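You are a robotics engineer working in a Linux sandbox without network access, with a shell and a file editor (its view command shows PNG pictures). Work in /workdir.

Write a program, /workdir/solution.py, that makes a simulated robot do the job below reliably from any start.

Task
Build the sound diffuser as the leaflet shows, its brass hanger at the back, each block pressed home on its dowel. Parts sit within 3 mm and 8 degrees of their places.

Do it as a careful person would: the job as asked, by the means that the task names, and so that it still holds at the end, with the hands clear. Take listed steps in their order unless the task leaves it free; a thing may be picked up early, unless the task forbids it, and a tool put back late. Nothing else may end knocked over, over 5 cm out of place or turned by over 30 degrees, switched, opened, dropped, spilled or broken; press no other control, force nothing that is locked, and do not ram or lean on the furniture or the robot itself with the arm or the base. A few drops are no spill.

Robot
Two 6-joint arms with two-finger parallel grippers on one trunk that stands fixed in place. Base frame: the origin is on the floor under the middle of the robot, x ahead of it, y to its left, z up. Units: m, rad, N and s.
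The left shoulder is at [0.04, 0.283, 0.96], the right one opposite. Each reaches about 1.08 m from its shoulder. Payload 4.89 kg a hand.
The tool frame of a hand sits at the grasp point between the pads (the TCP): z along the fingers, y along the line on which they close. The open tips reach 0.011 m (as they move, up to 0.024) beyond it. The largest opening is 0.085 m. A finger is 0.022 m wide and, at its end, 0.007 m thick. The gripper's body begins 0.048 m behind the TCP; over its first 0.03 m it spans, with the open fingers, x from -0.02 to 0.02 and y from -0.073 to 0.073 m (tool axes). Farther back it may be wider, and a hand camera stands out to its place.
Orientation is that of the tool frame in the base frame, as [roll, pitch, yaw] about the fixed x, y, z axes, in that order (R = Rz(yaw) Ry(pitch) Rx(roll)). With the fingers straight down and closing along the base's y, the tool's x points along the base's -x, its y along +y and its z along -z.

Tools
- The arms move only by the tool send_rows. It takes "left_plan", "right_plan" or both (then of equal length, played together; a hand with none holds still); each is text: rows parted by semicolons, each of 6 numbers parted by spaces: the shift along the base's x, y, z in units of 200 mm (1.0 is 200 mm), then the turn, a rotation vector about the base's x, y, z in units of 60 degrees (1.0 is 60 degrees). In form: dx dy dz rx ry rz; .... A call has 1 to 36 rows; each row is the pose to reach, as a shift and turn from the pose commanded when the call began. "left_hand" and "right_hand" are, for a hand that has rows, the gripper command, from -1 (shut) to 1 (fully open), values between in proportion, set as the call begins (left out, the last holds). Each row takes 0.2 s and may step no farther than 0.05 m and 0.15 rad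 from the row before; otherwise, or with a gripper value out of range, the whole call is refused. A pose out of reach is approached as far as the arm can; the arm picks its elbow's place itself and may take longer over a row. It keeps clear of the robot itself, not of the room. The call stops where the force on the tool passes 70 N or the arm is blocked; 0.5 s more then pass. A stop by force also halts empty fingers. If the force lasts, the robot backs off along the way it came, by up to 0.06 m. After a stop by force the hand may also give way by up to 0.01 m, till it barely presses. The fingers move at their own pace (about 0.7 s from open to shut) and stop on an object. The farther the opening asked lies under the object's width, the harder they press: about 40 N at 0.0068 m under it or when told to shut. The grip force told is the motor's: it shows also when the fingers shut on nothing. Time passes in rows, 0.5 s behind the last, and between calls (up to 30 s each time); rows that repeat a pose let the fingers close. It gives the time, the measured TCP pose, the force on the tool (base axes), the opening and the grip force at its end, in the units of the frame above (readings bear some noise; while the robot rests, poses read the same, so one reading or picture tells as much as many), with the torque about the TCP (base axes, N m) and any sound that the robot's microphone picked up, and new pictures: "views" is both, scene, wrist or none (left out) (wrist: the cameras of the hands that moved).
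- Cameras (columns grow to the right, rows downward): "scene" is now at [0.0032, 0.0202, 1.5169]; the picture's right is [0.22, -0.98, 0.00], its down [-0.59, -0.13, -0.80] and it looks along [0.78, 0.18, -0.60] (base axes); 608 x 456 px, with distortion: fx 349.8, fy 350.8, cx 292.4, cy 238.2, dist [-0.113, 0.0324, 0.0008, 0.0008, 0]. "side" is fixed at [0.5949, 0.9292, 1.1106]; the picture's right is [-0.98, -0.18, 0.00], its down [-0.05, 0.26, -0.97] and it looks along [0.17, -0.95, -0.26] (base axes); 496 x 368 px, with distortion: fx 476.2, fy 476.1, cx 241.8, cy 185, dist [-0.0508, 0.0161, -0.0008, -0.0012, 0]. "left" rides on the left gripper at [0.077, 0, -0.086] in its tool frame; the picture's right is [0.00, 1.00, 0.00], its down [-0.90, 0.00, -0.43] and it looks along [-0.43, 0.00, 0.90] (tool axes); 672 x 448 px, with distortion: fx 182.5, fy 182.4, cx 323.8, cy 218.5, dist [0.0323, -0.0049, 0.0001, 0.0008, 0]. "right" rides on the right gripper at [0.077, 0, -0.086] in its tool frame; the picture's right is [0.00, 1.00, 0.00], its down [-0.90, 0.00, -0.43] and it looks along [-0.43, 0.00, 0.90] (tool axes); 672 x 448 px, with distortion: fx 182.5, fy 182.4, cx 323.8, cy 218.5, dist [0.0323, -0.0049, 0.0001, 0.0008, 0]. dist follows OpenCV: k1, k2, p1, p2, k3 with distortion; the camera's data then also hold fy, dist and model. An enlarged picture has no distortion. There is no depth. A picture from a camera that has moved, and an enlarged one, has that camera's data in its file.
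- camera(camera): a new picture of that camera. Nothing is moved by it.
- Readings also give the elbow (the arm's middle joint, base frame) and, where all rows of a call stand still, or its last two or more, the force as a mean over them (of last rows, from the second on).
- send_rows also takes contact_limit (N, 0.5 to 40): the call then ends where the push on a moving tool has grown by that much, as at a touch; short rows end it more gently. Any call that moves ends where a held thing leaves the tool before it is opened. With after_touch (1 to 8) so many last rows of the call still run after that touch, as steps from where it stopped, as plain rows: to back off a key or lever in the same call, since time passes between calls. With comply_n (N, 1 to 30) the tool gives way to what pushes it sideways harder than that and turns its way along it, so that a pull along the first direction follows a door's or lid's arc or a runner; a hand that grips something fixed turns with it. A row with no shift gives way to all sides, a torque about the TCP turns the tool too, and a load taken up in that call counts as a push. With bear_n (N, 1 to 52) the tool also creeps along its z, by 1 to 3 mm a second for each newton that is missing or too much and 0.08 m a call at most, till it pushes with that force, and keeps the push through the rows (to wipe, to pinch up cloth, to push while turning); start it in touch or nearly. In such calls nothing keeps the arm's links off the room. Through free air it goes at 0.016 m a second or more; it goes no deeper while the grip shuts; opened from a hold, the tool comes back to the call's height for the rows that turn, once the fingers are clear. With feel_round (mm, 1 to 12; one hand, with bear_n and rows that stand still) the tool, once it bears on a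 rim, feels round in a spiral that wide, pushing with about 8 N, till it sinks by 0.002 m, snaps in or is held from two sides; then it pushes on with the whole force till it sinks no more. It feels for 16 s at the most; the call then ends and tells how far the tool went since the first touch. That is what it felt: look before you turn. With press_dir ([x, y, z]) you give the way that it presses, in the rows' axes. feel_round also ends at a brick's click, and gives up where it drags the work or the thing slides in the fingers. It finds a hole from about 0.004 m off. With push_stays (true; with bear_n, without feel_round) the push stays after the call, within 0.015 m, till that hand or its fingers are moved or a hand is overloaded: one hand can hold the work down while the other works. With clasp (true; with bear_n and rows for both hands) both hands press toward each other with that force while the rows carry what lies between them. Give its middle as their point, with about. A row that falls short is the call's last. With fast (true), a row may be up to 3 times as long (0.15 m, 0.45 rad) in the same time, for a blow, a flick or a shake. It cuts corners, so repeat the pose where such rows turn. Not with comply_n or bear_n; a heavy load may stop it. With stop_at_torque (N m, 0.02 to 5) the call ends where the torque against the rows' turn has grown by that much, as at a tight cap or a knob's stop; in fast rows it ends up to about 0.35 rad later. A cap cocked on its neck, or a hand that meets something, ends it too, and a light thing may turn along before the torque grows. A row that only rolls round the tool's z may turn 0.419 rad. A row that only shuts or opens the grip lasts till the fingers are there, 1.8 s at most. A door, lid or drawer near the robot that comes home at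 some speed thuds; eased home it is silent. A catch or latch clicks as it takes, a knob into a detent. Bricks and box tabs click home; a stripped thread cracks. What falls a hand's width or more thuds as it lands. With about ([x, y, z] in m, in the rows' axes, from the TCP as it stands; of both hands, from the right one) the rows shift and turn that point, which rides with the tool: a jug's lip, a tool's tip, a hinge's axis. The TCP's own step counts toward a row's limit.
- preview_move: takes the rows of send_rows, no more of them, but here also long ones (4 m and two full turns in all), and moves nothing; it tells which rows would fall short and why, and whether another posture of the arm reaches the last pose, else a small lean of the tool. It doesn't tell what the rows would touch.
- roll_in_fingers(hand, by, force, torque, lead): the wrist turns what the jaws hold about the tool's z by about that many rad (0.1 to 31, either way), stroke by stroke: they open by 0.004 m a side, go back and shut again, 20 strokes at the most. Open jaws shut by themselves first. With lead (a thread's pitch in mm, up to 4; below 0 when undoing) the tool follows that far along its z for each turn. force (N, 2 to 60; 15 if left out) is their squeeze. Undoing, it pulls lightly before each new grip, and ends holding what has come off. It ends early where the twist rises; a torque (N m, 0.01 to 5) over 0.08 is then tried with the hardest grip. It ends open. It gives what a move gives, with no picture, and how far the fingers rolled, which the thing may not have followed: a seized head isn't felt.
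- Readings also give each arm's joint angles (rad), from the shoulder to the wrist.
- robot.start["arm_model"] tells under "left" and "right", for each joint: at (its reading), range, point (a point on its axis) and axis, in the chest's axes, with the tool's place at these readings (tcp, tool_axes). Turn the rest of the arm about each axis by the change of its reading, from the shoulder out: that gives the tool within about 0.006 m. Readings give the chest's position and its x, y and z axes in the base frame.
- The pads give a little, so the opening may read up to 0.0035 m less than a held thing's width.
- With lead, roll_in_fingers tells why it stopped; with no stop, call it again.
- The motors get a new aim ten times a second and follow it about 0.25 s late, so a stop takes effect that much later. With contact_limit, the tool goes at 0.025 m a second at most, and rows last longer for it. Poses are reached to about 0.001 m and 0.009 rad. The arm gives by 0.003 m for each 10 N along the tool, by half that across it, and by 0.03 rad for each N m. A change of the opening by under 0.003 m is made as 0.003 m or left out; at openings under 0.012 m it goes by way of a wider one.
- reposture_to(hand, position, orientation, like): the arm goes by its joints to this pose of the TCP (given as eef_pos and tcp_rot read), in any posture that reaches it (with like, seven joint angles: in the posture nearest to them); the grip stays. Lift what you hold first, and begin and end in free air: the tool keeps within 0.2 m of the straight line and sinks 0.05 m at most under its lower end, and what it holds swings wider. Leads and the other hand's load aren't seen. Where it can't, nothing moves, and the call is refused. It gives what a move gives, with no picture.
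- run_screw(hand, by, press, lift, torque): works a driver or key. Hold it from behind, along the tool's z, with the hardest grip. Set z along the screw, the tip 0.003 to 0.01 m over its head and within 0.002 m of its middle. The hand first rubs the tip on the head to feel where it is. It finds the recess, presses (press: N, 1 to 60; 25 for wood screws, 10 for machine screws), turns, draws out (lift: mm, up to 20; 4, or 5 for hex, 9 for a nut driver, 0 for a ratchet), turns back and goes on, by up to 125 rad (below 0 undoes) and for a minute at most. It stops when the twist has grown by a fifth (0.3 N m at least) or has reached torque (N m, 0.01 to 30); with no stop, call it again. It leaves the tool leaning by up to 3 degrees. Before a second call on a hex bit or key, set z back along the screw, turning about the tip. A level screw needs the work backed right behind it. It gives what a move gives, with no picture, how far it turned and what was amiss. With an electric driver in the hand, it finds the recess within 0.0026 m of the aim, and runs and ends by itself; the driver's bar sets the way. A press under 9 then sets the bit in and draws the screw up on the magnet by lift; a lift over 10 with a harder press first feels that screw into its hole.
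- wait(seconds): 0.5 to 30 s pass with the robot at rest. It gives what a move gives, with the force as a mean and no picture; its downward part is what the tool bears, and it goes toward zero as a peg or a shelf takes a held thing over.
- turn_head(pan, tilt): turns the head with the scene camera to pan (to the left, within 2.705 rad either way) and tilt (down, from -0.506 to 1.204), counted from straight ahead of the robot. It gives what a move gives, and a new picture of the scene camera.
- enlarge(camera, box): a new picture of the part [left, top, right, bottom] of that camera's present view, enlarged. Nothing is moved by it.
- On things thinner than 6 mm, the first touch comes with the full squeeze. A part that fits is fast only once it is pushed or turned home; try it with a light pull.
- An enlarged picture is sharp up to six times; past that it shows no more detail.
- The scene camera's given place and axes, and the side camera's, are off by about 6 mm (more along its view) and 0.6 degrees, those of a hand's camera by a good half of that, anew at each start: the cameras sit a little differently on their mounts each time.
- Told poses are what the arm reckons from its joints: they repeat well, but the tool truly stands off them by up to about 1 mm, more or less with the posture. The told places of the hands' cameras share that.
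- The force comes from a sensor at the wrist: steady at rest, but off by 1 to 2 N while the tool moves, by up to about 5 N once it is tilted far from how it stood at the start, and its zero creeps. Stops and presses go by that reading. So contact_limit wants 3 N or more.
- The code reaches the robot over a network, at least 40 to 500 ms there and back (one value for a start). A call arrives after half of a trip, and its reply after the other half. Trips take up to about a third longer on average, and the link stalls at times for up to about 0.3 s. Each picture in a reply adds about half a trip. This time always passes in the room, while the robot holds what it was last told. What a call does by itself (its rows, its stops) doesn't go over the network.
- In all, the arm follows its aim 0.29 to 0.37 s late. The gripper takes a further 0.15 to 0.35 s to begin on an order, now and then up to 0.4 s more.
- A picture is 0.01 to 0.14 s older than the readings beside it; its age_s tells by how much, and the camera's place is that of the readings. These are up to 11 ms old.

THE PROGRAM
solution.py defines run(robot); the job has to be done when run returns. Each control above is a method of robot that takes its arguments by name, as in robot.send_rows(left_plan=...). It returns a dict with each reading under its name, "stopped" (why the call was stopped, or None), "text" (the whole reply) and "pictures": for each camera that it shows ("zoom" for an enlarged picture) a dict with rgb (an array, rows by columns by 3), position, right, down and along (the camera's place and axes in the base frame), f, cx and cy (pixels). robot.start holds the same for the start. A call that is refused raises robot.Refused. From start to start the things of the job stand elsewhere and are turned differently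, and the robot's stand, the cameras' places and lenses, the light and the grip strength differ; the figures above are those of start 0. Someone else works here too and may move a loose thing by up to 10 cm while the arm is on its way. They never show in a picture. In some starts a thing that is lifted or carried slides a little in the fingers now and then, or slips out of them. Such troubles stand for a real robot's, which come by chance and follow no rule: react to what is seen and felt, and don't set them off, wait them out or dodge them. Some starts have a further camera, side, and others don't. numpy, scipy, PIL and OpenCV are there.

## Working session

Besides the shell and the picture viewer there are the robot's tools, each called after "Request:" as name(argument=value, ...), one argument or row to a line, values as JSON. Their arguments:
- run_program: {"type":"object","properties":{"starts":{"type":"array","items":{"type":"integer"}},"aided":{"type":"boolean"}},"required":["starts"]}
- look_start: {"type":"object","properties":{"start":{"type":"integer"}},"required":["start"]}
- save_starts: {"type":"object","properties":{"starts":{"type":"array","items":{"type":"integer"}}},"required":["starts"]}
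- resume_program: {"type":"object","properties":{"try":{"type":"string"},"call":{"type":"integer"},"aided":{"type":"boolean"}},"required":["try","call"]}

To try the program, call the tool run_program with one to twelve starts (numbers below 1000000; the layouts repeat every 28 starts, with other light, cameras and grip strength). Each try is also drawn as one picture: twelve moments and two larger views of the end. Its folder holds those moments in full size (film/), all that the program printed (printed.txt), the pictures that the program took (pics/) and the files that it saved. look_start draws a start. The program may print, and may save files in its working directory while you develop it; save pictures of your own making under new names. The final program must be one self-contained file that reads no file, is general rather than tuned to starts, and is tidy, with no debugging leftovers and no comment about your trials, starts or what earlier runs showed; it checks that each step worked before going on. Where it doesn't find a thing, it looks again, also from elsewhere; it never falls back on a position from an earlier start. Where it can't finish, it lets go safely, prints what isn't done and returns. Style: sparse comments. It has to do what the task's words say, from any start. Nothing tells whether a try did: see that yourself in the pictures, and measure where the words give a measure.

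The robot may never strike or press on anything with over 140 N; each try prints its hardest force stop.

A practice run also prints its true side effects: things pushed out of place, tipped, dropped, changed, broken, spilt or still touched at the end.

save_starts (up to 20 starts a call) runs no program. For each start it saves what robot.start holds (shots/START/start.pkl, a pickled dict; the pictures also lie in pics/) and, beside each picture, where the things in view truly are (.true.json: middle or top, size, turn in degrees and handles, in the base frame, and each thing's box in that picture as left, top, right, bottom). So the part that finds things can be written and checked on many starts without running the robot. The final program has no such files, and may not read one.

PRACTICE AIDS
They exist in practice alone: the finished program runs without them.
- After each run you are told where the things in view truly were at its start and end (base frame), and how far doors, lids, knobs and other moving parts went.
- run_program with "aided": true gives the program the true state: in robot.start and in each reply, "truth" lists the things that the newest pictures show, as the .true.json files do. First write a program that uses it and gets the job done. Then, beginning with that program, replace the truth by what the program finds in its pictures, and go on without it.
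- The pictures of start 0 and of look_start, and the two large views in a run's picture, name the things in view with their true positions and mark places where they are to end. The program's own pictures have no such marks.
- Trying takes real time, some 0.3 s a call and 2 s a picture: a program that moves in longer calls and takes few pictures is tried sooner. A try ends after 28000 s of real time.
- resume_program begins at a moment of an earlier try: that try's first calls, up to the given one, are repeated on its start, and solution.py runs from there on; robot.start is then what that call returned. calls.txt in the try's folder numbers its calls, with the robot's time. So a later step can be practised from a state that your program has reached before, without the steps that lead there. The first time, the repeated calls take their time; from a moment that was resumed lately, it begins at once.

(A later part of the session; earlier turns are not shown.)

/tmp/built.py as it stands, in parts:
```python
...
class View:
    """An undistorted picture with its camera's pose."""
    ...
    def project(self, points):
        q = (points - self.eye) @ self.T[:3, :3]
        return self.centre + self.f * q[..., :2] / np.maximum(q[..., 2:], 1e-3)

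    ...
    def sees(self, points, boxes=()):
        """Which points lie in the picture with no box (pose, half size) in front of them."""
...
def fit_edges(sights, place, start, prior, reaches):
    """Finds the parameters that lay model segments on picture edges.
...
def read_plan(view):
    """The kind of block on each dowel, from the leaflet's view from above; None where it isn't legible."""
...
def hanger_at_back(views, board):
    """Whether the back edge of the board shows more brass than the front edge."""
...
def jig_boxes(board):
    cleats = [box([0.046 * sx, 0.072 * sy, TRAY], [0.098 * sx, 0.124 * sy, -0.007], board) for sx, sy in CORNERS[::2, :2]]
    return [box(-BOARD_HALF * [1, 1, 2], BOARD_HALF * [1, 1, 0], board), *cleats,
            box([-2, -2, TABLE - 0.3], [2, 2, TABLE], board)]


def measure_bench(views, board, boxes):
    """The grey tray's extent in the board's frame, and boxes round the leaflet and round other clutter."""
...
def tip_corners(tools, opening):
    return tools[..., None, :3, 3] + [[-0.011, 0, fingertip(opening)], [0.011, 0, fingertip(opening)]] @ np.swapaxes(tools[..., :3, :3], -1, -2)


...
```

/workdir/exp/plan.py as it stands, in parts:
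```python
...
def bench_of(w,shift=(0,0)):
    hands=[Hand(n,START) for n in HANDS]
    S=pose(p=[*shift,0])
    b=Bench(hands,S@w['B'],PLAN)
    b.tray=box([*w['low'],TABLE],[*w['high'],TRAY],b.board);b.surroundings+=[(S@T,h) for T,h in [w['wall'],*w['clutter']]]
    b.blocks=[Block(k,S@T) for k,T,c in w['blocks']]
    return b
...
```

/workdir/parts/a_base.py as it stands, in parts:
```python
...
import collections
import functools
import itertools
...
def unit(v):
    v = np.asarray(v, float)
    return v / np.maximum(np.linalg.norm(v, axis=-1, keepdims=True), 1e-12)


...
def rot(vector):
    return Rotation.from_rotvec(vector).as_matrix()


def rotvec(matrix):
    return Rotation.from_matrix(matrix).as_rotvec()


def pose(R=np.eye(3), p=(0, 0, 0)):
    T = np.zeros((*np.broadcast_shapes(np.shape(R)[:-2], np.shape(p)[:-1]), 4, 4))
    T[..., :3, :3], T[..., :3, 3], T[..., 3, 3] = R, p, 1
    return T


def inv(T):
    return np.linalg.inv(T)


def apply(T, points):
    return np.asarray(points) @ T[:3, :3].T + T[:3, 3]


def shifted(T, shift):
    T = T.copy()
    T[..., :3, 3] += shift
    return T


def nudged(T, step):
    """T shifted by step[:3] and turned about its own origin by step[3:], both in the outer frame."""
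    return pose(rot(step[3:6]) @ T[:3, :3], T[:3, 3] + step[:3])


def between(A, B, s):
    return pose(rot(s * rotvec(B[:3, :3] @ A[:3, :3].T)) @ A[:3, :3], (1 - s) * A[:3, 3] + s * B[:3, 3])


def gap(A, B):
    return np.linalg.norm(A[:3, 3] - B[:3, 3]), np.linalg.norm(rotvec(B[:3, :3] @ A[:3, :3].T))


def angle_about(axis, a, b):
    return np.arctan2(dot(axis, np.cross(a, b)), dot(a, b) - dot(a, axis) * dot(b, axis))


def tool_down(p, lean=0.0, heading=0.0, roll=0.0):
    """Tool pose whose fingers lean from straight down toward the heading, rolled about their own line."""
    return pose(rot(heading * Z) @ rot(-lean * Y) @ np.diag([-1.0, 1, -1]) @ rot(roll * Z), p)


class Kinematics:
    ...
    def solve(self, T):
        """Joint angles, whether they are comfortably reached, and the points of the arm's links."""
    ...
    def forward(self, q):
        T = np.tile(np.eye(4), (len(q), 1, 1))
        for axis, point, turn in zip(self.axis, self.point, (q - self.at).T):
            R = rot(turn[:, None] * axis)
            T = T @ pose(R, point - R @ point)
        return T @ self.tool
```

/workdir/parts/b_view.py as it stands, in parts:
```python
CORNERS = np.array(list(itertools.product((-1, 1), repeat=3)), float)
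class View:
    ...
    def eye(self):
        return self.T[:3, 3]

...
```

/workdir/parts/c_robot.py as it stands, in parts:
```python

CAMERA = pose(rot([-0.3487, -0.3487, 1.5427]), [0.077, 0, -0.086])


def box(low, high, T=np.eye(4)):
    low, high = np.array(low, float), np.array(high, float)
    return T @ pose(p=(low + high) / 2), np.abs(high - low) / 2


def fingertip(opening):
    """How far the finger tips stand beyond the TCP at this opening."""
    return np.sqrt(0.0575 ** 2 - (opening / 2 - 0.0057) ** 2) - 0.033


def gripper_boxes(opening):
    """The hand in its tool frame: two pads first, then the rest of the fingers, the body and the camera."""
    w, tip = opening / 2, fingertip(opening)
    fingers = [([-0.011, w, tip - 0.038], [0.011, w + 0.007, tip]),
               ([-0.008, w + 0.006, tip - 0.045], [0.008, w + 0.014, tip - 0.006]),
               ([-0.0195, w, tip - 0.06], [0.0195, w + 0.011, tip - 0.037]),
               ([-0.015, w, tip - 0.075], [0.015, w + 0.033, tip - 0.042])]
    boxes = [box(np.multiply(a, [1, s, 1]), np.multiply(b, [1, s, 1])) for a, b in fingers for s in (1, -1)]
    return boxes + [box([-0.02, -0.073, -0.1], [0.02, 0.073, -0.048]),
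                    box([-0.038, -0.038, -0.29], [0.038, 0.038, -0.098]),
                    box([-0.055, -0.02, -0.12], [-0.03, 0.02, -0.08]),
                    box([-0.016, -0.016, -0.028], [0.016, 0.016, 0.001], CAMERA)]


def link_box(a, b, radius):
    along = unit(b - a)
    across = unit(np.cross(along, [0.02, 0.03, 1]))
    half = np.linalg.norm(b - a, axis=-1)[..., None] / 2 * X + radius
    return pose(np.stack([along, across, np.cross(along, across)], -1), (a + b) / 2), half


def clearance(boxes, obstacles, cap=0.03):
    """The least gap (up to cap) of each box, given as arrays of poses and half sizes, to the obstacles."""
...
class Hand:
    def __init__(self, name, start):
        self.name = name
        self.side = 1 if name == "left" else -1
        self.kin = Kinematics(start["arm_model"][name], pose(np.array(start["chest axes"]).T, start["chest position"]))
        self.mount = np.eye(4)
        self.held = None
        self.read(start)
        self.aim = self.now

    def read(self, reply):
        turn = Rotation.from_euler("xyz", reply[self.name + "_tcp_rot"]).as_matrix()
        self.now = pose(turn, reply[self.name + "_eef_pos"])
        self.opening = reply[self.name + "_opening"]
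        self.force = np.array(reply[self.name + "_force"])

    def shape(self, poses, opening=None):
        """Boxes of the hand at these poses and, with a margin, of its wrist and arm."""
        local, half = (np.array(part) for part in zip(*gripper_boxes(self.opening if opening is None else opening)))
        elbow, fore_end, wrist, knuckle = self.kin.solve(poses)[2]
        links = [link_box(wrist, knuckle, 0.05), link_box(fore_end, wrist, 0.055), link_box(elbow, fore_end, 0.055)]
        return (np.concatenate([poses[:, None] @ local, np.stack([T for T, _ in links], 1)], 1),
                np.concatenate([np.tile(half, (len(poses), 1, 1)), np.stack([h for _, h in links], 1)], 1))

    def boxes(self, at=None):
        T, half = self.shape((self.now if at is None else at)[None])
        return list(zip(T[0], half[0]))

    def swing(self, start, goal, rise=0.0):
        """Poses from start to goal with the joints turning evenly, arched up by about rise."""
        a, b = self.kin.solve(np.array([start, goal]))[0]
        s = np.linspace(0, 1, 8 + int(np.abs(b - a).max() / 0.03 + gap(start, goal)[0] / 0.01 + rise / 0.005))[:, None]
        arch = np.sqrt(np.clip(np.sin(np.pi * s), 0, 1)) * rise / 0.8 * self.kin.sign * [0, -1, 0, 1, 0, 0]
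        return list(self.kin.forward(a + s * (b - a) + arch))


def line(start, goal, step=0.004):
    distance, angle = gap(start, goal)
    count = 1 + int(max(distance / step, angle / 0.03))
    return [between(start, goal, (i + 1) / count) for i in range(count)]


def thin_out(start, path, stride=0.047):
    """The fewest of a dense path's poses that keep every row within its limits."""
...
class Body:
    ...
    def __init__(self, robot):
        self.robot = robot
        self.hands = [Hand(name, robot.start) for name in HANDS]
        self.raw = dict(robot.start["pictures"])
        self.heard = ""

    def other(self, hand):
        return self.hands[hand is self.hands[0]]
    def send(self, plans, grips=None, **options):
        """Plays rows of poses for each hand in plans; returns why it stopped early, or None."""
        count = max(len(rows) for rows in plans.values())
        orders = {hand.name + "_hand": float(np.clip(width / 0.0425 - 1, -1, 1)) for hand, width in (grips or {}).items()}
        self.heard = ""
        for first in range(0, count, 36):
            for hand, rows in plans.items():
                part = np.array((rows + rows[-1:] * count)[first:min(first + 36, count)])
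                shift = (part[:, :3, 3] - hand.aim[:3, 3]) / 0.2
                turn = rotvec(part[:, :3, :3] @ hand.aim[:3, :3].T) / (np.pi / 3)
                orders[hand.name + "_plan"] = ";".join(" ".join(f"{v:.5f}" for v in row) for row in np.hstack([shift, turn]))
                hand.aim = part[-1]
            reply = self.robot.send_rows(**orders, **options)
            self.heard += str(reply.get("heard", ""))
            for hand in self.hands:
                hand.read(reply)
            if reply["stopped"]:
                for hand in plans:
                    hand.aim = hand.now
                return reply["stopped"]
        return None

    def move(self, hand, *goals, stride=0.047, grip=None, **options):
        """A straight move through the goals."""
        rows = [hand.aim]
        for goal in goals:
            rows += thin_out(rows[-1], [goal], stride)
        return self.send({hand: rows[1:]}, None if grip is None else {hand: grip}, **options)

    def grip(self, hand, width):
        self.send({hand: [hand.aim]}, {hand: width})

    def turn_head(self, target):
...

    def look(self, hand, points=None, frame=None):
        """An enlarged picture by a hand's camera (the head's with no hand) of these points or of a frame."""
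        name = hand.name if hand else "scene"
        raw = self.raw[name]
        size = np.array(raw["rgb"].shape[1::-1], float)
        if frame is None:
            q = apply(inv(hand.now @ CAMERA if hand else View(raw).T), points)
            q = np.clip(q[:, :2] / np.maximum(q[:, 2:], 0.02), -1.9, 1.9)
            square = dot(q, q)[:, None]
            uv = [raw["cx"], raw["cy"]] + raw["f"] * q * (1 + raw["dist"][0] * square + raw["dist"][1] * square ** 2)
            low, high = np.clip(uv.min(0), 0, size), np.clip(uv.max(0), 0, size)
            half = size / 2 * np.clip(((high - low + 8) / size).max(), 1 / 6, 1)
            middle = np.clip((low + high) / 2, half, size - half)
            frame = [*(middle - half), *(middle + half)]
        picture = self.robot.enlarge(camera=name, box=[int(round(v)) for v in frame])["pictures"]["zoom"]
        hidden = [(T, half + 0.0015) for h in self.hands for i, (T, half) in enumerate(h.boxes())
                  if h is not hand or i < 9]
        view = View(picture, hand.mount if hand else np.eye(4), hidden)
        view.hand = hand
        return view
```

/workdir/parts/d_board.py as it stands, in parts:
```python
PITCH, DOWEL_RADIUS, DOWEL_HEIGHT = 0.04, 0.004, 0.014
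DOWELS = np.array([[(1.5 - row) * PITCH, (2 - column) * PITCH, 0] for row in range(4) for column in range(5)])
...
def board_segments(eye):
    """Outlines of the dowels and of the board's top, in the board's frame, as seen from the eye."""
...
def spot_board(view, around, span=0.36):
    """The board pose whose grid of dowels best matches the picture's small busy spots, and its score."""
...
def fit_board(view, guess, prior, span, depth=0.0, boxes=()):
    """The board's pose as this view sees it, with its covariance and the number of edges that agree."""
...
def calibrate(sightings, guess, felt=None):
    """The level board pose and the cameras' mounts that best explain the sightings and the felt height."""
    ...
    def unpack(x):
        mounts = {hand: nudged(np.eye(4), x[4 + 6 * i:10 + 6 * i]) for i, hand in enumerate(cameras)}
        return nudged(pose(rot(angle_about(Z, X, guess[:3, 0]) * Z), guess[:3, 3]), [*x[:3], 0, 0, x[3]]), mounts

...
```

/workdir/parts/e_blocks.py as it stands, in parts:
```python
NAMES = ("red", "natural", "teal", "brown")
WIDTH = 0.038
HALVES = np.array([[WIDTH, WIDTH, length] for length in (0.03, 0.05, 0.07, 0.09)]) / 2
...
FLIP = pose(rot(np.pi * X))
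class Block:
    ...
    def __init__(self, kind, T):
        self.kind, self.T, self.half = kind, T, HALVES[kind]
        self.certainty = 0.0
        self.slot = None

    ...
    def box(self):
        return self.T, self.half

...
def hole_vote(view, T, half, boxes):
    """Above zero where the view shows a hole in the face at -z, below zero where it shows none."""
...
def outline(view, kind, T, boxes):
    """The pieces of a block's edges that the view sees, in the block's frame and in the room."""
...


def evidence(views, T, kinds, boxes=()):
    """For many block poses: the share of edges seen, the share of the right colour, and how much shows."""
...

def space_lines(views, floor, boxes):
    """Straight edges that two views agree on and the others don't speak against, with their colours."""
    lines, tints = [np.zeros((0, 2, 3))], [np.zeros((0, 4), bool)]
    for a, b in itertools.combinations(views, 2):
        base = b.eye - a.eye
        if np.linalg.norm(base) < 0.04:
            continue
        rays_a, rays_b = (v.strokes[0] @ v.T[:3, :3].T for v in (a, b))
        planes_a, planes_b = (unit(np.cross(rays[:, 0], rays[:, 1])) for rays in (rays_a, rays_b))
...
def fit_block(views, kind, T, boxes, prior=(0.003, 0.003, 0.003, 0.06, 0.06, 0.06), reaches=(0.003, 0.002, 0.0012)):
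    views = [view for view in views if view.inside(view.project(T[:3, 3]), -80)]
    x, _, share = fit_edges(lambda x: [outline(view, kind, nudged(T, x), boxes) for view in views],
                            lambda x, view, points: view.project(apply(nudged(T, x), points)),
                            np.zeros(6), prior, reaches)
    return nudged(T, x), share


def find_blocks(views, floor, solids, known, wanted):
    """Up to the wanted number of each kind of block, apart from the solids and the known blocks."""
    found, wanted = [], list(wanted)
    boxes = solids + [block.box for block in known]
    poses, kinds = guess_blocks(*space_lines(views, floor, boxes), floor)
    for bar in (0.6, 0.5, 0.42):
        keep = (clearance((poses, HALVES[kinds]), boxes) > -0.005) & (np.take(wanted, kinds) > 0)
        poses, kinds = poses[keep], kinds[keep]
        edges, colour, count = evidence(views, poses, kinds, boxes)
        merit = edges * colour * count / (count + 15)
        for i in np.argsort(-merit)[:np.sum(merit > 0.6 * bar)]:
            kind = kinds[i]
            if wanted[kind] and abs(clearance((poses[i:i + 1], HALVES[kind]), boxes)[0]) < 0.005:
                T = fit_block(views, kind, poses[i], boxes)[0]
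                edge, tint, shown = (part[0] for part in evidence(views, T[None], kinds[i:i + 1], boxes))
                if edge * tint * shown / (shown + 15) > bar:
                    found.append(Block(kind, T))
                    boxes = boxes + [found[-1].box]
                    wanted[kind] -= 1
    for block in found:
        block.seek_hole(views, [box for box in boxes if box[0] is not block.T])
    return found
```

View /workdir/pics/m.png

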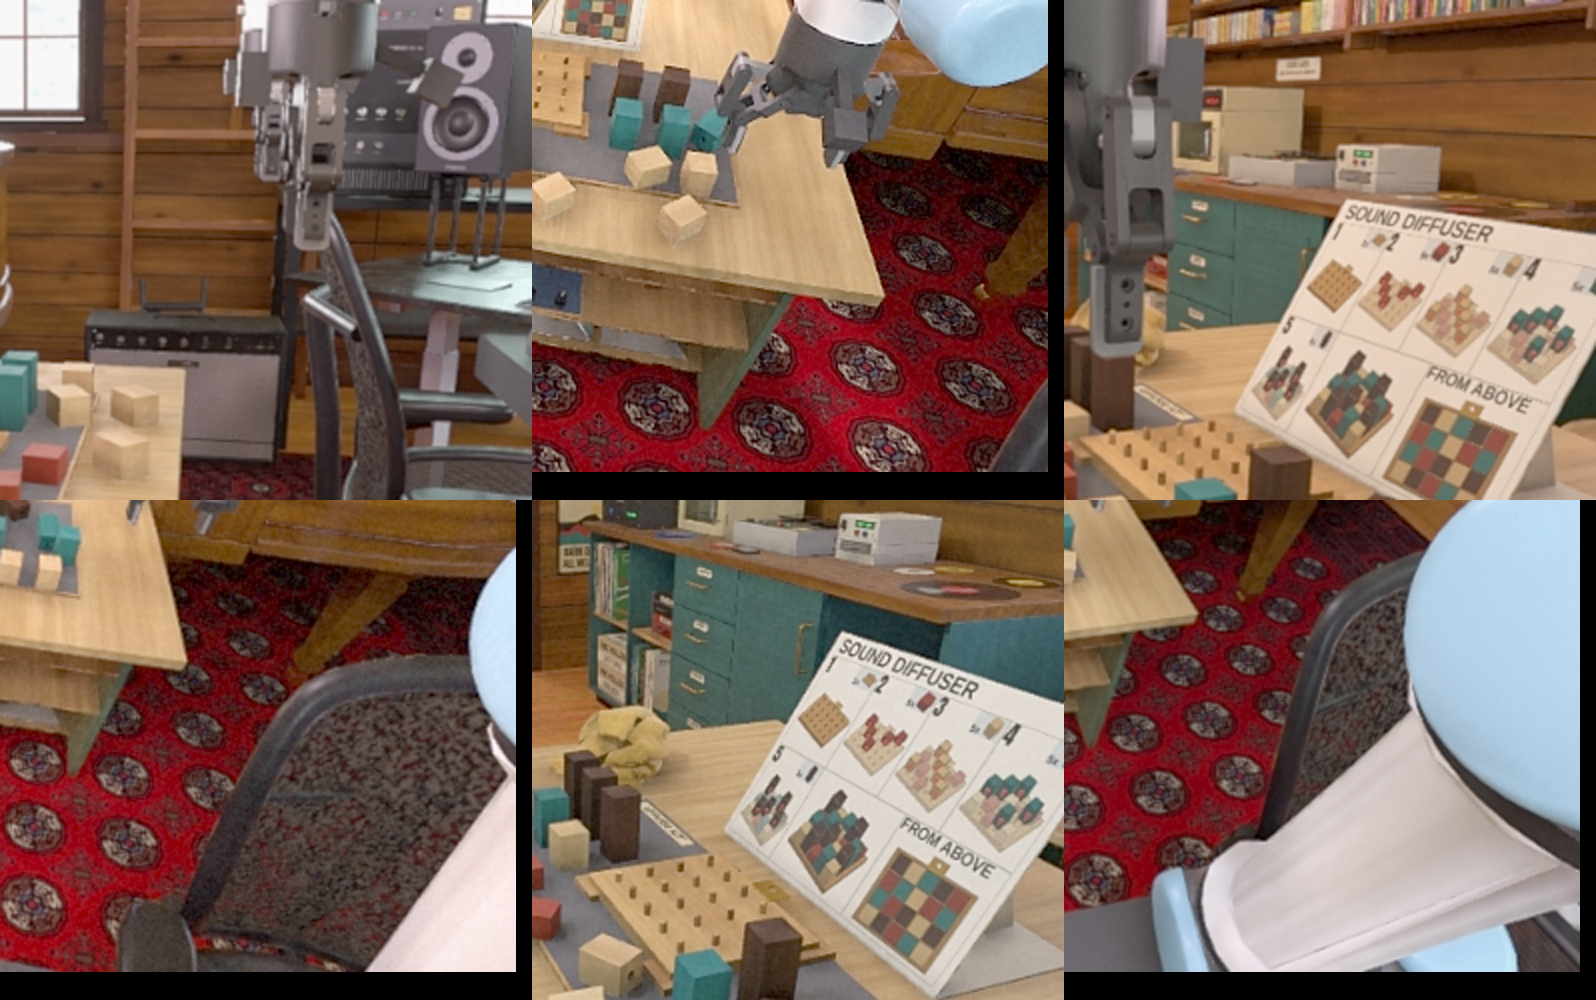

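```bash
cd /workdir; python3 - <<'EOF'
import re
p='parts/c_robot.py';s=open(p).read()
s=s.replace('''CAMERA = pose(rot([-0.3487, -0.3487, 1.5427]), [0.077, 0, -0.086])
''','''CAMERA = pose(rot([-0.3487, -0.3487, 1.5427]), [0.077, 0, -0.086])
OPEN, ROOM = 0.048, 0.015


class Trouble(Exception):
    """A step didn't go as planned."""
''')
s=s.replace('''def gripper_boxes(opening):''','''def tip_corners(tools, opening):
    corners = [[-0.011, 0, fingertip(opening)], [0.011, 0, fingertip(opening)]]
    return tools[..., None, :3, 3] + corners @ np.swapaxes(tools[..., :3, :3], -1, -2)


def raised(tools, height):
    """Tool poses lifted in the plane of the pads."""
    return shifted(tools, height * unit(Z - tools[..., 2:3, 1] * tools[..., :3, 1]))


def gripper_boxes(opening):''')
s=s.replace('''        self.mount = np.eye(4)
        self.held = None
''','''        self.park = tool_down([0.76, 0.45 * self.side, 1.05])
        self.held, self.grasp = None, None
''')
s=s.replace('''and, with a margin, of its wrist and arm''','''and of its wrist and forearm''')
s=s.replace('link_box(wrist, knuckle, 0.05), link_box(fore_end, wrist, 0.055), link_box(elbow, fore_end, 0.055)','link_box(wrist, knuckle, 0.046), link_box(fore_end, wrist, 0.048), link_box(elbow, fore_end, 0.042)')
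s=s.replace('''    def boxes(self, at=None):
        T, half = self.shape((self.now if at is None else at)[None])
        return list(zip(T[0], half[0]))
''','''    def boxes(self, at=None, margin=0.0):
        T, half = self.shape((self.now if at is None else at)[None])
        return list(zip(T[0], half[0] + margin))

    def leeway(self, poses, obstacles):
        """The gap that the arm and what it holds keep from the obstacles at each pose."""
        gaps = clearance(self.shape(poses), obstacles, 0.02).min(1)
        return np.minimum(gaps, clearance((poses @ inv(self.grasp), self.held.half), obstacles)) if self.held else gaps
''')
s=s.replace('''        return list(self.kin.forward(a + s * (b - a) + arch))


def line(start, goal, step=0.004):
    distance, angle = gap(start, goal)
    count = 1 + int(max(distance / step, angle / 0.03))
    return [between(start, goal, (i + 1) / count) for i in range(count)]
''','''        return self.kin.forward(a + s * (b - a) + arch)

    def route(self, goal, obstacles):
        """Rows that go up, across and down to the goal, no higher than leaves enough room."""
        if np.all(np.less(gap(self.aim, goal), (0.001, 0.01))):
            return [goal]
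        columns = []
        for end in (self.aim, goal):
            column = np.array([raised(end, height) for height in np.arange(0, 0.2, 0.01)])
            column = column[:1 + np.argmin(np.r_[self.kin.solve(column[1:])[1], False])]
            gaps = np.minimum(self.leeway(column, obstacles), ROOM)
            columns.append(column[gaps.argmax():])
        best = (-np.inf, None)
        for lift, rise in ((0, 0), (0.03, 0), (0.03, 0.03), (0.06, 0.03), (0.06, 0.07), (0.1, 0.07), (0.13, 0.15)):
            level = min(column[0, 2, 3] for column in columns) + lift
            tops = [column[min(np.searchsorted(column[:, 2, 3], level), len(column) - 1)] for column in columns]
            path = self.swing(*tops, rise)
            gaps = self.leeway(path, obstacles)
            if gaps.min() > best[0]:
                best = (gaps.min(), [tops[0], *path[1:-1], tops[1]])
            if gaps.min() > min(ROOM, gaps[0], gaps[-1]) - 0.003:
                break
        path = best[1]
        up = thin_out(self.aim, path[:1], 0.032) + path[:1] if gap(self.aim, path[0])[0] > 0.001 else []
        down = path[-1:] + thin_out(path[-1], [goal], 0.032) if gap(goal, path[-1])[0] > 0.001 else []
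        return up + thin_out(path[0], path[1:]) + down
''')
s=s.replace('''        self.heard = ""

    def other''','''        self.mounts = {camera: np.eye(4) for camera in (None, *self.hands)}
        self.heard = ""

    def other''')
s=s.replace('''        self.heard = ""
        for first in''','''        for first in''')
s=s.replace('''            if reply["stopped"]:
                for hand in plans:
                    hand.aim = hand.now
                return reply["stopped"]
        return None
''','''            if reply["stopped"] or "bear_n" in options:
                for hand in plans:
                    hand.aim = hand.now
                return reply["stopped"]
        return None

    def together(self, plans):
        """The plans, one of them delayed if need be so that the arms keep apart; None if no delay will do."""
        left, right = (hand.shape(np.array([hand.aim, *plans[hand]])) for hand in self.hands)
        counts = np.array([len(plans[hand]) for hand in self.hands])

        @functools.cache
        def apart(i, j):
            return clearance((left[0][i], left[1][i]), list(zip(right[0][j], right[1][j]))).min()

        need = min(0.025, apart(0, 0) - 0.003)
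        for delays in ((0, 0), (0, 5), (5, 0), (0, counts[0]), (counts[1], 0)):
            if all(apart(*np.clip(step - np.array(delays), 0, counts)) > need for step in range(max(counts + delays) + 1)):
                return {hand: [hand.aim] * delay + plans[hand] for hand, delay in zip(self.hands, delays)}
        return None

    def travel(self, hand, goal, obstacles, aside=None):
        """Takes a hand to the goal through free air, and the other one to aside or else out of its way."""
        other = self.other(hand)
        rows = hand.route(goal, obstacles)
        for place in (other.aim if aside is None else aside, other.park):
            plans = self.together({hand: rows, other: other.route(place, obstacles)})
            if plans:
                break
        else:
            raise Trouble("the arms are in each other's way")
        stopped = self.send(plans)
        if stopped:
            raise Trouble(f"a move was stopped ({stopped})")
        for each in self.hands:
            astray = np.any(np.greater(gap(each.aim, each.now), (0.0013, 0.013)))
            each.aim = between(each.aim, each.now, 1 if astray else 0.15)
''')
s=s.replace('view = View(picture, hand.mount if hand else np.eye(4), hidden)','view = View(picture, self.mounts[hand], hidden)')
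s=s.replace('''        hidden = [(T, half + 0.0015) for h in self.hands for i, (T, half) in enumerate(h.boxes())
                  if h is not hand or i < 9]''','''        hidden = [part for each in self.hands for part in each.boxes(margin=0.0015)[:9 if each is hand else None]]''')
s=s.replace('''    def move(self, hand, *goals, stride=0.047, grip=None, **options):
        """A straight move through the goals."""
        rows = [hand.aim]
        for goal in goals:
            rows += thin_out(rows[-1], [goal], stride)
        return self.send({hand: rows[1:]}, None if grip is None else {hand: grip}, **options)
''','''    def move(self, hand, *goals, **options):
        """A straight move through the goals."""
        rows = [hand.aim]
        for goal in goals:
            rows += thin_out(rows[-1], [goal], 0.02)
        return self.send({hand: rows[1:]}, **options)
''')
open(p,'w').write(s)

p='parts/e_blocks.py';s=open(p).read()
s=s.replace('''            if wanted[kind] and abs(clearance((poses[i:i + 1], HALVES[kind]), boxes)[0]) < 0.005:
                T = fit_block(views, kind, poses[i], boxes)[0]
                edge, tint, shown = (part[0] for part in evidence(views, T[None], kinds[i:i + 1], boxes))
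                if edge * tint * shown / (shown + 15) > bar:
''','''            if wanted[kind] and -0.005 < clearance((poses[i:i + 1], HALVES[kind]), boxes)[0] < 0.014:
                T = fit_block(views, kind, poses[i], boxes)
                if merit(views, T[None], kinds[i:i + 1], boxes)[0] > bar:
''')
s=s.replace('''        edges, colour, count = evidence(views, poses, kinds, boxes)
        merit = edges * colour * count / (count + 15)
        for i in np.argsort(-merit)[:np.sum(merit > 0.6 * bar)]:''','''        merits = merit(views, poses, kinds, boxes)
        for i in np.argsort(-merits)[:np.sum(merits > 0.6 * bar)]:''')
s=s.replace('''def space_lines(''','''def merit(views, T, kinds, boxes):
    edges, colour, count = evidence(views, T, kinds, boxes)
    return edges * colour * count / (count + 15)


def space_lines(''')
s=s.replace('''    x, _, share = fit_edges(lambda x: [outline(view, kind, nudged(T, x), boxes) for view in views],
                            lambda x, view, points: view.project(apply(nudged(T, x), points)),
                            np.zeros(6), prior, reaches)
    return nudged(T, x), share
''','''    x = fit_edges(lambda x: [outline(view, kind, nudged(T, x), boxes) for view in views],
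                  lambda x, view, points: view.project(apply(nudged(T, x), points)), np.zeros(6), prior, reaches)[0]
    return nudged(T, x)


def fit_held(views, kind, tool, grasp, board, placed, boxes):
    """A held block's pose, measured against the board and its blocks in the same pictures, and the trued views."""
    def held(x):
        return tool @ nudged(inv(grasp), x[:6])

    def trued(x, view):
        return nudged(view.T, x[6 + 6 * views.index(view):][:6])

    def place(x, view, points):
        world = np.where(points[..., 3:] > 0, apply(held(x), points[..., :3]), points[..., :3])
        return apply(view.T @ inv(trued(x, view)), world)

    def sights(x):
        for view, fixed in zip(views, marks):
            own = outline(view, kind, held(x), boxes)[1]
            points = np.concatenate([np.insert(own, 3, 1, axis=-1), np.insert(fixed, 3, 0, axis=-1)])
            yield view, points, place(x, view, points)

    screens, marks = boxes + [(tool @ inv(grasp), HALVES[kind] + 0.002)], []
    for view in views:
        dowels = apply(board, board_segments(apply(inv(board), view.eye)))
        marks.append(np.concatenate([dowels[view.sees(dowels.mean(1), screens)],
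                                     *(outline(view, block.kind, block.T, screens)[2] for block in placed)]))
    prior = np.r_[0.004, 0.0012, 0.004, 0.008, 0.08, 0.008, np.tile(np.repeat([0.0008, 0.002], 3), len(views))]
    x = fit_edges(sights, lambda x, view, points: view.project(place(x, view, points)),
                  np.zeros(len(prior)), prior, (0.004, 0.003, 0.002, 0.0012, 0.001))[0]
    copies = [copy.copy(view) for view in views]
    for view, other in zip(views, copies):
        other.T = trued(x, view)
    return held(x), copies
''')
open(p,'w').write(s)

p='parts/a_base.py';s=open(p).read()
s=s.replace('import functools','import copy\nimport functools')
open(p,'w').write(s)
EOF
cat > parts/g_plan.py <<'EOF'


APPROACH, REGRASP = 0.05, 15.0
MARGINS = np.r_[[0.0025] * 8, [0.004] * 4, [0.01] * 3]
QUARTERS = pose(rot(np.outer(range(4), Z) * np.pi / 2))
ATTITUDES = np.array([tool_down([0, 0, 0], lean, heading * np.pi / 4, roll * np.pi / 2)
                      for lean in (0.3, 0.6, 0.9, 1.15) for heading in range(-3, 4) for roll in range(4)
                      if lean < 0.7 or roll % 2 == 0])
Move = collections.namedtuple("Move", "cost hand block grasp target slot")


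@functools.cache
def grasps(kind):
    """Tool poses in a block's frame by grasp and quarter turn, how poorly each grasp holds, and its family."""
    half, tip = HALVES[kind], fingertip(WIDTH)
    pad = np.array([[x, 0, tip - z] for x in np.arange(-0.01, 0.011, 0.002) for z in np.arange(0.001, 0.038, 0.002)])
    palm = gripper_boxes(WIDTH)[8:] + [box([-0.02, -0.02, -0.1], [0.02, 0.02, tip - 0.042])]
    families, found = itertools.product(np.radians(np.arange(0, 91, 7.5)), (0, np.pi), (np.eye(4), FLIP)), []
    for family, (lean, roll, end) in enumerate(families):
        for depth, reach in itertools.product((0.013, 0.016, 0.022, half[2] + 0.013), (0.011, 0.015)):
            T = tool_down([0, 0, 0], lean, 0, roll)
            corners = tip_corners(T, WIDTH)
            T = shifted(T, [reach - corners[:, 0].max(), 0, half[2] - depth - corners[:, 2].min()])
            patch = apply(T, pad)
            patch = patch[np.all(np.abs(patch) < half, axis=1)]
            if len(patch) >= 40 and clearance((inv(T)[None], half), palm)[0] > 0.002:
                poor = max(0, 80 - len(patch)) / 10 + np.abs(patch.mean(0)) @ [250, 0, 25]
                found.append((QUARTERS @ end @ T, poor, family))
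    return tuple(np.array(part) for part in zip(*found))


def turning_time(a, b):
    return 1.4 * np.abs(a - b).max(-1)


def possible(ratings):
    return any(np.isfinite(cost).any() for cost, _ in ratings)


def best_pair(first, second):
    """The cheapest grasp and quarter turns that suit two ratings: cost, grasp, turn here, turn there."""
    rows = np.nonzero(np.isfinite(first[0].min(1) + second[0].min(1)))[0]
    if not len(rows):
        return np.inf, 0, 0, 0
    total = first[0][rows, :, None] + second[0][rows, None] + turning_time(first[1][rows, :, None], second[1][rows, None])
    row, here, there = np.unravel_index(total.argmin(), total.shape)
    return total.min(), rows[row], here, there


def viewpoint(hand, target, toward, distance, obstacles, screens=()):
    """A free pose from which the hand's camera sees the target from about that direction, or None."""
    ways = np.array([rot(azimuth * Z) @ rot(-elevation * Y) @ X for azimuth in np.radians(range(0, 360, 15))
                     for elevation in np.radians((22, 32, 45, 60))])
    ways, scales = np.repeat(ways[ways @ toward > 0.6], 3, axis=0), np.tile([0.85, 1, 1.25], np.sum(ways @ toward > 0.6))
    eyes = target + ways * distance * scales[:, None]
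    tools = pose(ATTITUDES[:, :3, :3], eyes[:, None] - (ATTITUDES @ CAMERA)[:, :3, 3])
    u, v, w = np.einsum("ed,adk->kea", -ways, (ATTITUDES @ CAMERA)[:, :3, :3])
    clear = clearance(link_box(target + 0.025 * ways, eyes, 0.005), screens) > 0
    i, j = np.nonzero(clear[:, None] & (np.abs(u) < 0.7 * w) & (v < -0.18 * w) & (v > -0.7 * w))
    q, able, _ = hand.kin.solve(tools[i, j])
    cost = 30 * (1 - ways[i] @ toward) + 3 * np.abs(scales[i] - 1) + 0.5 * turning_time(q, hand.kin.solve(hand.aim)[0])
    tools = tools[i, j][able][np.argsort(cost[able])]
    for first in range(0, len(tools), 100):
        free = clearance(hand.shape(tools[first:first + 100]), obstacles).min(1) > 0.025
        if free.any():
            return tools[first + free.argmax()]
    return None


class Bench:
    """What stands where on the table, and the moves that are possible among it."""

    def __init__(self, hands, board, plan):
        self.hands, self.board, self.plan = hands, board, plan
        self.blocks, self.tray = [], None
        self.surroundings = self.fences() + [box([0.15, -1, TABLE], [1, 1, 0.3], board)]

    def fences(self):
        """The arms keep out of the unseen room beside the table."""
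        return [box([-0.75, y * side, -1], [x, 2 * side, top], self.board)
                for side in (1, -1) for x, y, top in ((-0.44, 0.49, 0.25), (1, 0.72, 0.6))]

    def measure(self, views):
        """Finds the tray and what stands round it."""
        boxes = jig_boxes(self.board)[:-1] + [(block.T, block.half + 0.003) for block in self.blocks]
        low, high, wall, clutter = measure_bench(views, self.board, boxes)
        self.tray = box([*low, TABLE], [*high, TRAY], self.board)
        self.surroundings = self.fences() + [wall, *clutter]

    def loose(self, kind=None):
        return [block for block in self.blocks if block.slot is None and kind in (None, block.kind)]

    def placed(self):
        return [block for block in self.blocks if block.slot is not None]

    def open_slots(self, kind=None):
        filled = {block.slot for block in self.blocks}
        return [slot for slot, wanted in enumerate(self.plan) if slot not in filled and kind in (None, wanted)]

    def seat(self, slot):
        return self.board @ pose(p=DOWELS[slot] + HALVES[self.plan[slot]][2] * Z)

    def to_come(self, slots):
        return [(self.seat(slot), HALVES[self.plan[slot]]) for slot in slots]

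    def hover(self, slot):
        """How high a block's foot has to be to clear what stands round its dowel."""
        near = [block for block in self.placed() if np.linalg.norm(DOWELS[block.slot] - DOWELS[slot]) < 1.5 * PITCH]
        return max([DOWEL_HEIGHT] + [2 * block.half[2] for block in near]) + 0.012

    def solids(self, *without):
        return jig_boxes(self.board) + [block.box for block in self.blocks if block not in without]

    def obstacles(self, *without):
        dowels = [box(at - DOWEL_RADIUS, at + [DOWEL_RADIUS, DOWEL_RADIUS, DOWEL_HEIGHT], self.board)
                  for at in DOWELS[self.open_slots()]]
        return self.solids(*without) + dowels + self.surroundings + ([self.tray] if self.tray else [])

    def rate(self, hand, tools, obstacles, lift=APPROACH, slack=0.0, opening=OPEN):
        """A cost in seconds (infinite where it can't be done) of coming down to each tool pose, and its joint angles."""
        other = self.hands[hand is self.hands[0]]
        obstacles = obstacles + other.boxes(other.park, 0.04)[8::2]

        def room(poses):
            parts = np.array_split(poses, 1 + len(poses) // 400)
            return np.concatenate([(clearance(hand.shape(part, opening), obstacles, 0.016) - MARGINS).min(1) for part in parts])

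        cost, q = np.full(tools.shape[:-2], np.inf), np.zeros((*tools.shape[:-2], 6))
        able = (tools[..., 2, 2] < -0.1) & (np.abs(tools[..., 2, 1]) < 0.75)
        q[able], able[able] = hand.kin.solve(tools[able])[:2]
        able[able] = hand.kin.solve(raised(tools[able], lift))[1]
        tools = tools[able]
        spare, tilted = room(tools), np.abs(tools[:, 2, 1]) > 0.1
        if tilted.any():
            spare[tilted] = np.min([spare[tilted], *(room(raised(tools[tilted], h)) for h in (0.02, 0.04))], axis=0)
        across = -hand.side * (tools[:, 1, 3] - 0.2 * tools[:, 1, 2] - self.board[1, 3] / 2)
        strain = np.maximum(0, [1.5 - spare / 0.003, 5 * (np.arccos(-tools[:, 2, 2]) - 0.9), 20 * (across - 0.05)])
        cost[able] = np.where(spare > -slack, strain.sum(0), np.inf)
        return cost, q

    def rate_block(self, block, obstacles, slack=0.0):
        """For each hand, the cost of going to the block and taking it with each grasp."""
        tools, poor, _ = grasps(block.kind)
        ratings = [self.rate(hand, block.T @ tools, obstacles, slack=slack) for hand in self.hands]
        return [(cost + poor[:, None] + turning_time(q, hand.kin.solve(hand.aim)[0]), q)
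                for hand, (cost, q) in zip(self.hands, ratings)]

    def rate_slot(self, slot, obstacles, slack=0.0):
        """For each hand, the cost of each grasp at the slot; fingers that close across the board are preferred."""
        tools = self.seat(slot) @ grasps(self.plan[slot])[0]
        ratings = [self.rate(hand, tools, obstacles, self.hover(slot), slack) for hand in self.hands]
        return [(cost + 4 * np.abs(tools[..., :3, 1] @ self.board[:3, 0]), q) for cost, q in ratings]

    def next_move(self, kind):
        """The move that fills the rearmost open slot of this kind, or that prepares for it."""
        walls = self.to_come([slot for slot in self.open_slots() if self.plan[slot] <= kind])
        for block in self.loose():
            if block.T[2, 2] < 0.9 and clearance((block.T[None], block.half), walls, 0.1)[0] < 0.06:
                if not possible(self.rate_block(block, self.obstacles(*self.loose()) + walls)):
                    move = self.shift_aside(block)
                    if move:
                        return move
        blocks = self.loose(kind)
        slots = self.open_slots(kind)[:len(blocks)]
        for slack in (0.0, 0.002, 0.005):
            sources = [self.rate_block(block, self.obstacles(block), slack) for block in blocks]
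            others = self.obstacles(*(blocks if slack else ()))
            seats = [self.rate_slot(slot, others + self.to_come(slots[:i]), slack) for i, slot in enumerate(slots)]
            pairs = [[[best_pair(*ratings) for ratings in zip(source, seat)] for source in sources] for seat in seats]
            stuck = np.array([not possible(source) for source in sources])
            costs = np.minimum(np.array(pairs)[..., 0].min(-1), 2 * REGRASP * (1 + stuck))
            costs[0] *= 1.1
            chosen = linear_sum_assignment(costs)[1][0]
            block, side = blocks[chosen], np.argmin([pair[0] for pair in pairs[0][chosen]])
            cost, row, here, there = pairs[0][chosen][side]
            if np.isfinite(cost):
                turns = grasps(kind)[0][row]
                target = self.seat(slots[0]) @ turns[there] @ inv(turns[here])
                return Move(cost, self.hands[side], block, turns[here], target, slots[0])
            move = self.unblock(block) if stuck[chosen] else self.restage(block, sources[chosen], seats[0], slack)
            if move:
                return move
        return None

    def unblock(self, block):
        """A move that takes away a neighbour which keeps the fingers from the block."""
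        near = sorted(self.loose(), key=lambda other: np.linalg.norm(other.place - block.place))[1:5]
        for group in [[other] for other in near] + [near]:
            if possible(self.rate_block(block, self.obstacles(block, *group))):
                for other in group:
                    move = self.shift_aside(other, [(block.T, block.half + 0.04)])
                    if move:
                        return move
        return None

    def shift_aside(self, block, avoid=()):
        seat = self.rate_slot(self.open_slots(block.kind)[0], self.obstacles(*self.loose()))
        return self.restage(block, self.rate_block(block, self.obstacles(block)), seat, avoid=avoid)

    def resting_places(self, block, avoid=()):
        """Roomy poses on the tray for the block, standing or lying."""
        T, half = self.tray
        grid = np.array(list(itertools.product(*(np.arange(-h, h, 0.012) for h in half[:2]), [half[2]])))
        others = [other for other in [*self.solids(block), *self.surroundings, *avoid] if other[0][2, 3] > T[2, 3]]
        places = []
        for R in [np.eye(3), rot(np.pi / 4 * Z), *(rot(np.outer(range(12), Z) * np.pi / 6) @ rot(np.pi / 2 * Y))]:
            extent = np.abs(R) @ block.half
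            spots = grid[np.all(np.abs(grid[:, :2]) + 0.8 * extent[:2] + 0.005 < half[:2], axis=1)]
            poses = T @ pose(R, spots + extent[2] * Z)
            spare = clearance((poses, block.half), others, 0.04)
            worth = (spare > 0.012) * (1 + spare - 0.3 * spots[:, 0])
            for _ in range(8):
                if worth.any():
                    places.append(poses[worth.argmax()])
                    worth[np.linalg.norm(spots - spots[worth.argmax()], axis=1) < 0.07] = 0
        return np.array(places).reshape(-1, 4, 4)

    def restage(self, block, source, seat, slack=0.0, avoid=()):
        """The move to a place on the tray from which the block is best taken on to its seat."""
        if not possible(source):
            return None
        tools, poor, family = grasps(block.kind)
        places = self.resting_places(block, avoid)
        obstacles = self.obstacles(block) + self.to_come([slot for slot in self.open_slots() if self.plan[slot] <= block.kind])

        def legs(hand, cost, q):
            order = np.argsort(cost.min(1))[:np.isfinite(cost.min(1)).sum()]
            rows = order[np.unique(family[order], return_index=True)[1]]
            ratings = self.rate(hand, places[:, None, None] @ tools[rows], obstacles, slack=slack)
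            return rows, [best_pair((cost[rows], q[rows]), rating) for rating in zip(*ratings)]

        onward = np.min([[pair[0] for pair in legs(hand, cost + poor[:, None], q)[1]]
                         for hand, (cost, q) in zip(self.hands, seat)], axis=0)
        handy = 100 * (places[:, 0, 3] - self.board[0, 3]) + 30 * np.abs(places[:, 1, 3]) + 10 * places[:, 0, 2]
        onward = np.minimum(onward, 4 * REGRASP + handy)
        moves = []
        for hand, (cost, q) in zip(self.hands, source):
            rows, pairs = legs(hand, cost, q)
            for place, later, (first, row, here, there) in zip(places, onward, pairs):
                if np.isfinite(first):
                    turns = tools[rows[row]]
                    moves.append(Move(first + later, hand, block, turns[here], place @ turns[there] @ inv(turns[here]), None))
        return min(moves, key=lambda move: move.cost, default=None)

    def refuge(self, hand):
        """Where the hand can put down what it holds."""
        places = np.concatenate([self.resting_places(hand.held), hand.held.T[None]])[:, None] @ QUARTERS
        cost, q = self.rate(hand, places @ hand.grasp, self.obstacles(hand.held))
        cost += turning_time(q, hand.kin.solve(hand.aim)[0]) + 3 * (1 - places[..., 2, 2])
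        return places[np.unravel_index(cost.argmin(), cost.shape)] if np.isfinite(cost.min()) else hand.held.T

    def poke(self, points):
        """The hand and tool pose that best set the shut fingertips down on one of the points."""
        tools = np.array([pose(self.board[:3, :3]) @ tool_down([0, 0, 0], lean, heading, roll)
                          for lean in np.arange(0.1, 1.1, 0.15) for heading in (-0.4, 0, 0.4) for roll in (0, np.pi)])
        lowest = [min(corners, key=lambda corner: corner[2]) for corners in tip_corners(tools, 0)]
        tools = pose(tools[:, :3, :3], np.array(points)[:, None] - lowest).reshape(-1, 4, 4)
        options = []
        for hand in self.hands:
            cost, q = self.rate(hand, shifted(tools, 0.006 * Z), self.obstacles(), opening=0)
            cost += turning_time(q, hand.kin.solve(hand.aim)[0]) + 8 * (1 + tools[:, 2, 2])
            options.append((cost.min(), hand, tools[cost.argmin()]))
        cost, hand, tool = min(options, key=lambda option: option[0])
        if not np.isfinite(cost):
            raise Trouble("no room for the fingertips")
        return hand, tool
EOF
cat > parts/h_build.py <<'EOF'


# Left hand's survey poses over the table, from the board's middle: place, lean, heading, roll.
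SURVEY = (((-0.08, 0.14, 0.173), 0.1, 0, 0), ((-0.04, 0.38, 0.193), 0, 0, 0), ((0.02, 0.3, 0.183), 0.15, 0, -np.pi / 2),
          ((-0.14, 0.2, 0.163), 0, 0, np.pi / 2), ((-0.24, 0.26, 0.133), 0.6, -0.9, np.pi))
SURVEY_SHIFTS = ((0, 0, 0), (-0.1, 0.06, 0.03), (0.05, -0.02, 0.06))
PAST_THE_FINGERS = (152, 0, 496, 230)


class Builder(Body):
    def __init__(self, robot):
        super().__init__(robot)
        self.bench = None
        self.unpressed = []

    def go(self, hand, goal, aside=None, wary=False):
        """A move through free air; a wary one also keeps above blocks that aren't known."""
        obstacles = self.bench.obstacles(hand.held)
        if wary:
            obstacles.append(box([-0.3, -0.6, TABLE], [0.2, 0.6, 0.09], self.bench.board))
        self.travel(hand, goal, obstacles, aside)

    def park(self):
        left, right = self.hands
        self.go(left, left.park, right.park, wary=True)

    def find_board(self):
        """The board's rough pose, by the head camera."""
        for turn in (0, 0.3, -0.3):
            around = rot(turn * Z) @ [0.85, 0, 0.76]
            self.turn_head(around)
            board, score = spot_board(self.look(None, around + CORNERS * [0.25, 0.45, 0]), around)
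            if score > 0.55:
                self.turn_head(board[:3, 3])
                view = self.look(None, apply(board, CORNERS * [0.17, 0.16, 0.03] + [-0.08, 0, 0]))
                board, covariance, count = fit_board(view, board, np.repeat([0.03, 0.02], 3), 0.008, 0.06)
                if count > 80:
                    return view, board, covariance
        raise Trouble("the board wasn't found")

    def read_leaflet(self):
        board = self.bench.board
        for size in (1, 0.7, 1.6):
            plan = read_plan(self.look(None, apply(board, CORNERS * [0.04, 0.22, 0.15] * size + [0.2, 0, 0.1])))
            if plan is not None:
                return plan
        for hand in self.hands:
            middle = apply(board, [0.18, 0, 0.06])
            tool = viewpoint(hand, middle, unit([-1, 0, 0.8]), 0.4, self.bench.obstacles())
            if tool is not None:
                self.go(hand, tool, wary=True)
                plan = read_plan(self.look(hand, middle + CORNERS * [0.04, 0.22, 0.12]))
                if plan is not None:
                    return plan
        raise Trouble("the leaflet couldn't be read")

    def survey(self, shift):
        """Pictures of the whole table, by the head and then by both hands."""
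        board = self.bench.board
        self.park()
        views = [self.look(None, apply(board, CORNERS * [0.17, 0.16, 0.03] + [-0.08, y, 0] + shift * X))
                 for y in (-0.27, 0, 0.27)]
        for place, lean, heading, roll in SURVEY:
            goals = []
            for hand in self.hands:
                tool = board @ tool_down(np.add(place, shift) * [1, hand.side, 1], lean, heading * hand.side, roll * hand.side)
                tools = pose(tool[:3, :3], tool[:3, 3] - np.outer(np.arange(0, 0.2, 0.01), X))
                free = hand.kin.solve(tools)[1] & (hand.leeway(tools, self.bench.obstacles()) > ROOM)
                goals.append(tools[free.argmax()] if free.any() else hand.aim)
            self.go(self.hands[0], *goals, wary=True)
            views += [self.look(hand, frame=PAST_THE_FINGERS) for hand in self.hands]
        return views

    def sight_board(self, views):
        """The board as each hand picture shows it."""
        guess, views = self.bench.board, [view for view in views if view.hand]
        widest = sorted(views, key=lambda view: -view.sees(apply(guess, DOWELS * 1.3)).sum())[:2]
        first = max((fit_board(view, guess, np.full(6, 0.02), 0.02, 0.06) for view in widest), key=lambda fit: fit[2])[0]
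        fits = [(view, *fit_board(view, level(first), np.full(6, 0.01), 0.012, 0.02)) for view in views]
        return [fit[:3] for fit in fits if fit[3] > 35]

    def settle(self, sightings, views, felt=None):
        """Takes on the board pose and the cameras' mounts that explain the sightings."""
        board, mounts = calibrate(sightings, self.bench.board, felt)
        self.mounts.update(mounts)
        for view in views:
            view.T = view.told @ self.mounts[view.hand]
        for block in self.bench.blocks:
            block.T = board @ inv(self.bench.board) @ block.T
        self.bench.board = board
        for block in self.bench.blocks:
            block.T = fit_block(views, block.kind, block.T, self.bench.solids(block))
        self.bench.measure([view for view in views if not view.hand])

    def set_up(self):
        self.send({hand: thin_out(hand.aim, hand.swing(hand.aim, hand.park)) for hand in self.hands},
                  {hand: OPEN for hand in self.hands})
        sightings, views = [self.find_board()], []
        self.bench = Bench(self.hands, level(sightings[0][1]), [])
        self.bench.plan = self.read_leaflet()
        for shift in SURVEY_SHIFTS:
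            fresh = self.survey(shift)
            views += fresh
            sightings += self.sight_board(fresh)
            if all(sum(view.hand is hand for view, _, _ in sightings) >= 2 for hand in self.hands):
                break
        else:
            raise Trouble("the hands' cameras didn't make out the board")
        self.settle(sightings, views)
        if not hanger_at_back(views, self.bench.board):
            raise Trouble("the board's hanger isn't at the back")
        if not self.recognise(views):
            self.take_stock(views)
        self.bench.measure([view for view in views if not view.hand])
        spots = [[x, y, 0] for x in (-0.075, -0.04, 0) for y in (-0.06, -0.02, 0.02, 0.06)]
        self.settle(sightings, views, self.touch(apply(self.bench.board, spots)))

    def touch(self, points, force=None):
        """Sets shut fingertips down on one of the points and gives the height felt; pushes there if asked."""
        hand, tool = self.bench.poke(points)
        self.go(hand, shifted(tool, 0.025 * Z))
        self.grip(hand, 0)
        touched = self.move(hand, shifted(tool, -0.015 * Z), contact_limit=4)
        height = tip_corners(hand.now, 0)[:, 2].min() if touched else None
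        if touched and force:
            self.push(hand, force)
        self.move(hand, shifted(tool, 0.025 * Z))
        self.grip(hand, OPEN)
        return height

    def push(self, hand, force):
        self.send({hand: [hand.aim] * 8}, bear_n=force, press_dir=[0, 0, -1])

    def recognise(self, views):
        """Keeps the loose blocks that the views bear out and looks for the rest; tells whether all are known."""
        bench = self.bench
        for block in bench.loose():
            solids = bench.solids(block)
            T = fit_block(views, block.kind, block.T, solids)
            edges, colour, count = evidence(views, T[None], np.array([block.kind]), solids)
            if edges * colour > 0.45:
                block.T = T
                block.seek_hole(views, solids)
            elif count > 20:
                bench.blocks.remove(block)
        wanted = np.bincount(bench.plan) - np.bincount([block.kind for block in bench.blocks], minlength=4)
        if wanted.any():
            bench.blocks += find_blocks(views, bench.board[2, 3] + TABLE, jig_boxes(bench.board), bench.blocks, wanted)
        return len(bench.blocks) == len(bench.plan)

    def take_stock(self, views=()):
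        """Surveys the table, from further places as long as a block is missing."""
        for shift in SURVEY_SHIFTS[bool(views):]:
            views = [*views[-13:], *self.survey(shift)]
            if self.recognise(views):
                return

    def seek_hole(self, block):
        """Looks at a block's end faces until it is plain which one has the hole."""
        block.inspected = True
        for end in sorted((-1, 1), key=lambda end: end * (block.T[0, 2] - 2 * block.T[2, 2])):
            axis = block.T[:3, 2] * end
            face = block.place + block.half[2] * axis
            for hand in sorted(self.hands, key=lambda hand: -hand.side * (face[1] + 0.2 * axis[1])):
                other = self.other(hand)
                obstacles = self.bench.obstacles() + other.boxes(other.park)
                tool = viewpoint(hand, face, unit(axis + 0.4 * Z), 0.22, obstacles, self.bench.solids(block))
                if tool is not None:
                    self.go(hand, tool)
                    block.seek_hole([self.look(hand, block.corners(0.03))], self.bench.solids(block))
                    break
            if block.certainty >= 1.5:
                return

    def watch_pose(self, move):
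        """Where the idle hand sees the block from the side as it hovers over its dowel."""
        other, tool, height = self.other(move.hand), move.target @ move.grasp, self.bench.hover(move.slot)
        side = tool[:3, 1] * np.sign(tool[:3, 1] @ [-0.5, other.side, 0])
        arm = [part for lift in (0, height + 0.03) for part in move.hand.boxes(shifted(tool, lift * Z), 0.012)]
        above = box([-0.3, -0.6, TABLE], [0.2, 0.6, 0.085], self.bench.board)
        return viewpoint(other, move.target[:3, 3] + height * Z, unit(side + 0.5 * Z), 0.32,
                         self.bench.obstacles() + arm + [above])

    def pick(self, move, aside):
        """Takes the block, once a close look has borne out where it is; tells whether it did."""
        hand, block, bench = move.hand, move.block, self.bench
        self.go(hand, raised(block.T @ move.grasp, APPROACH), aside)
        view, solids = self.look(hand, block.corners(0.045)), bench.solids(block)
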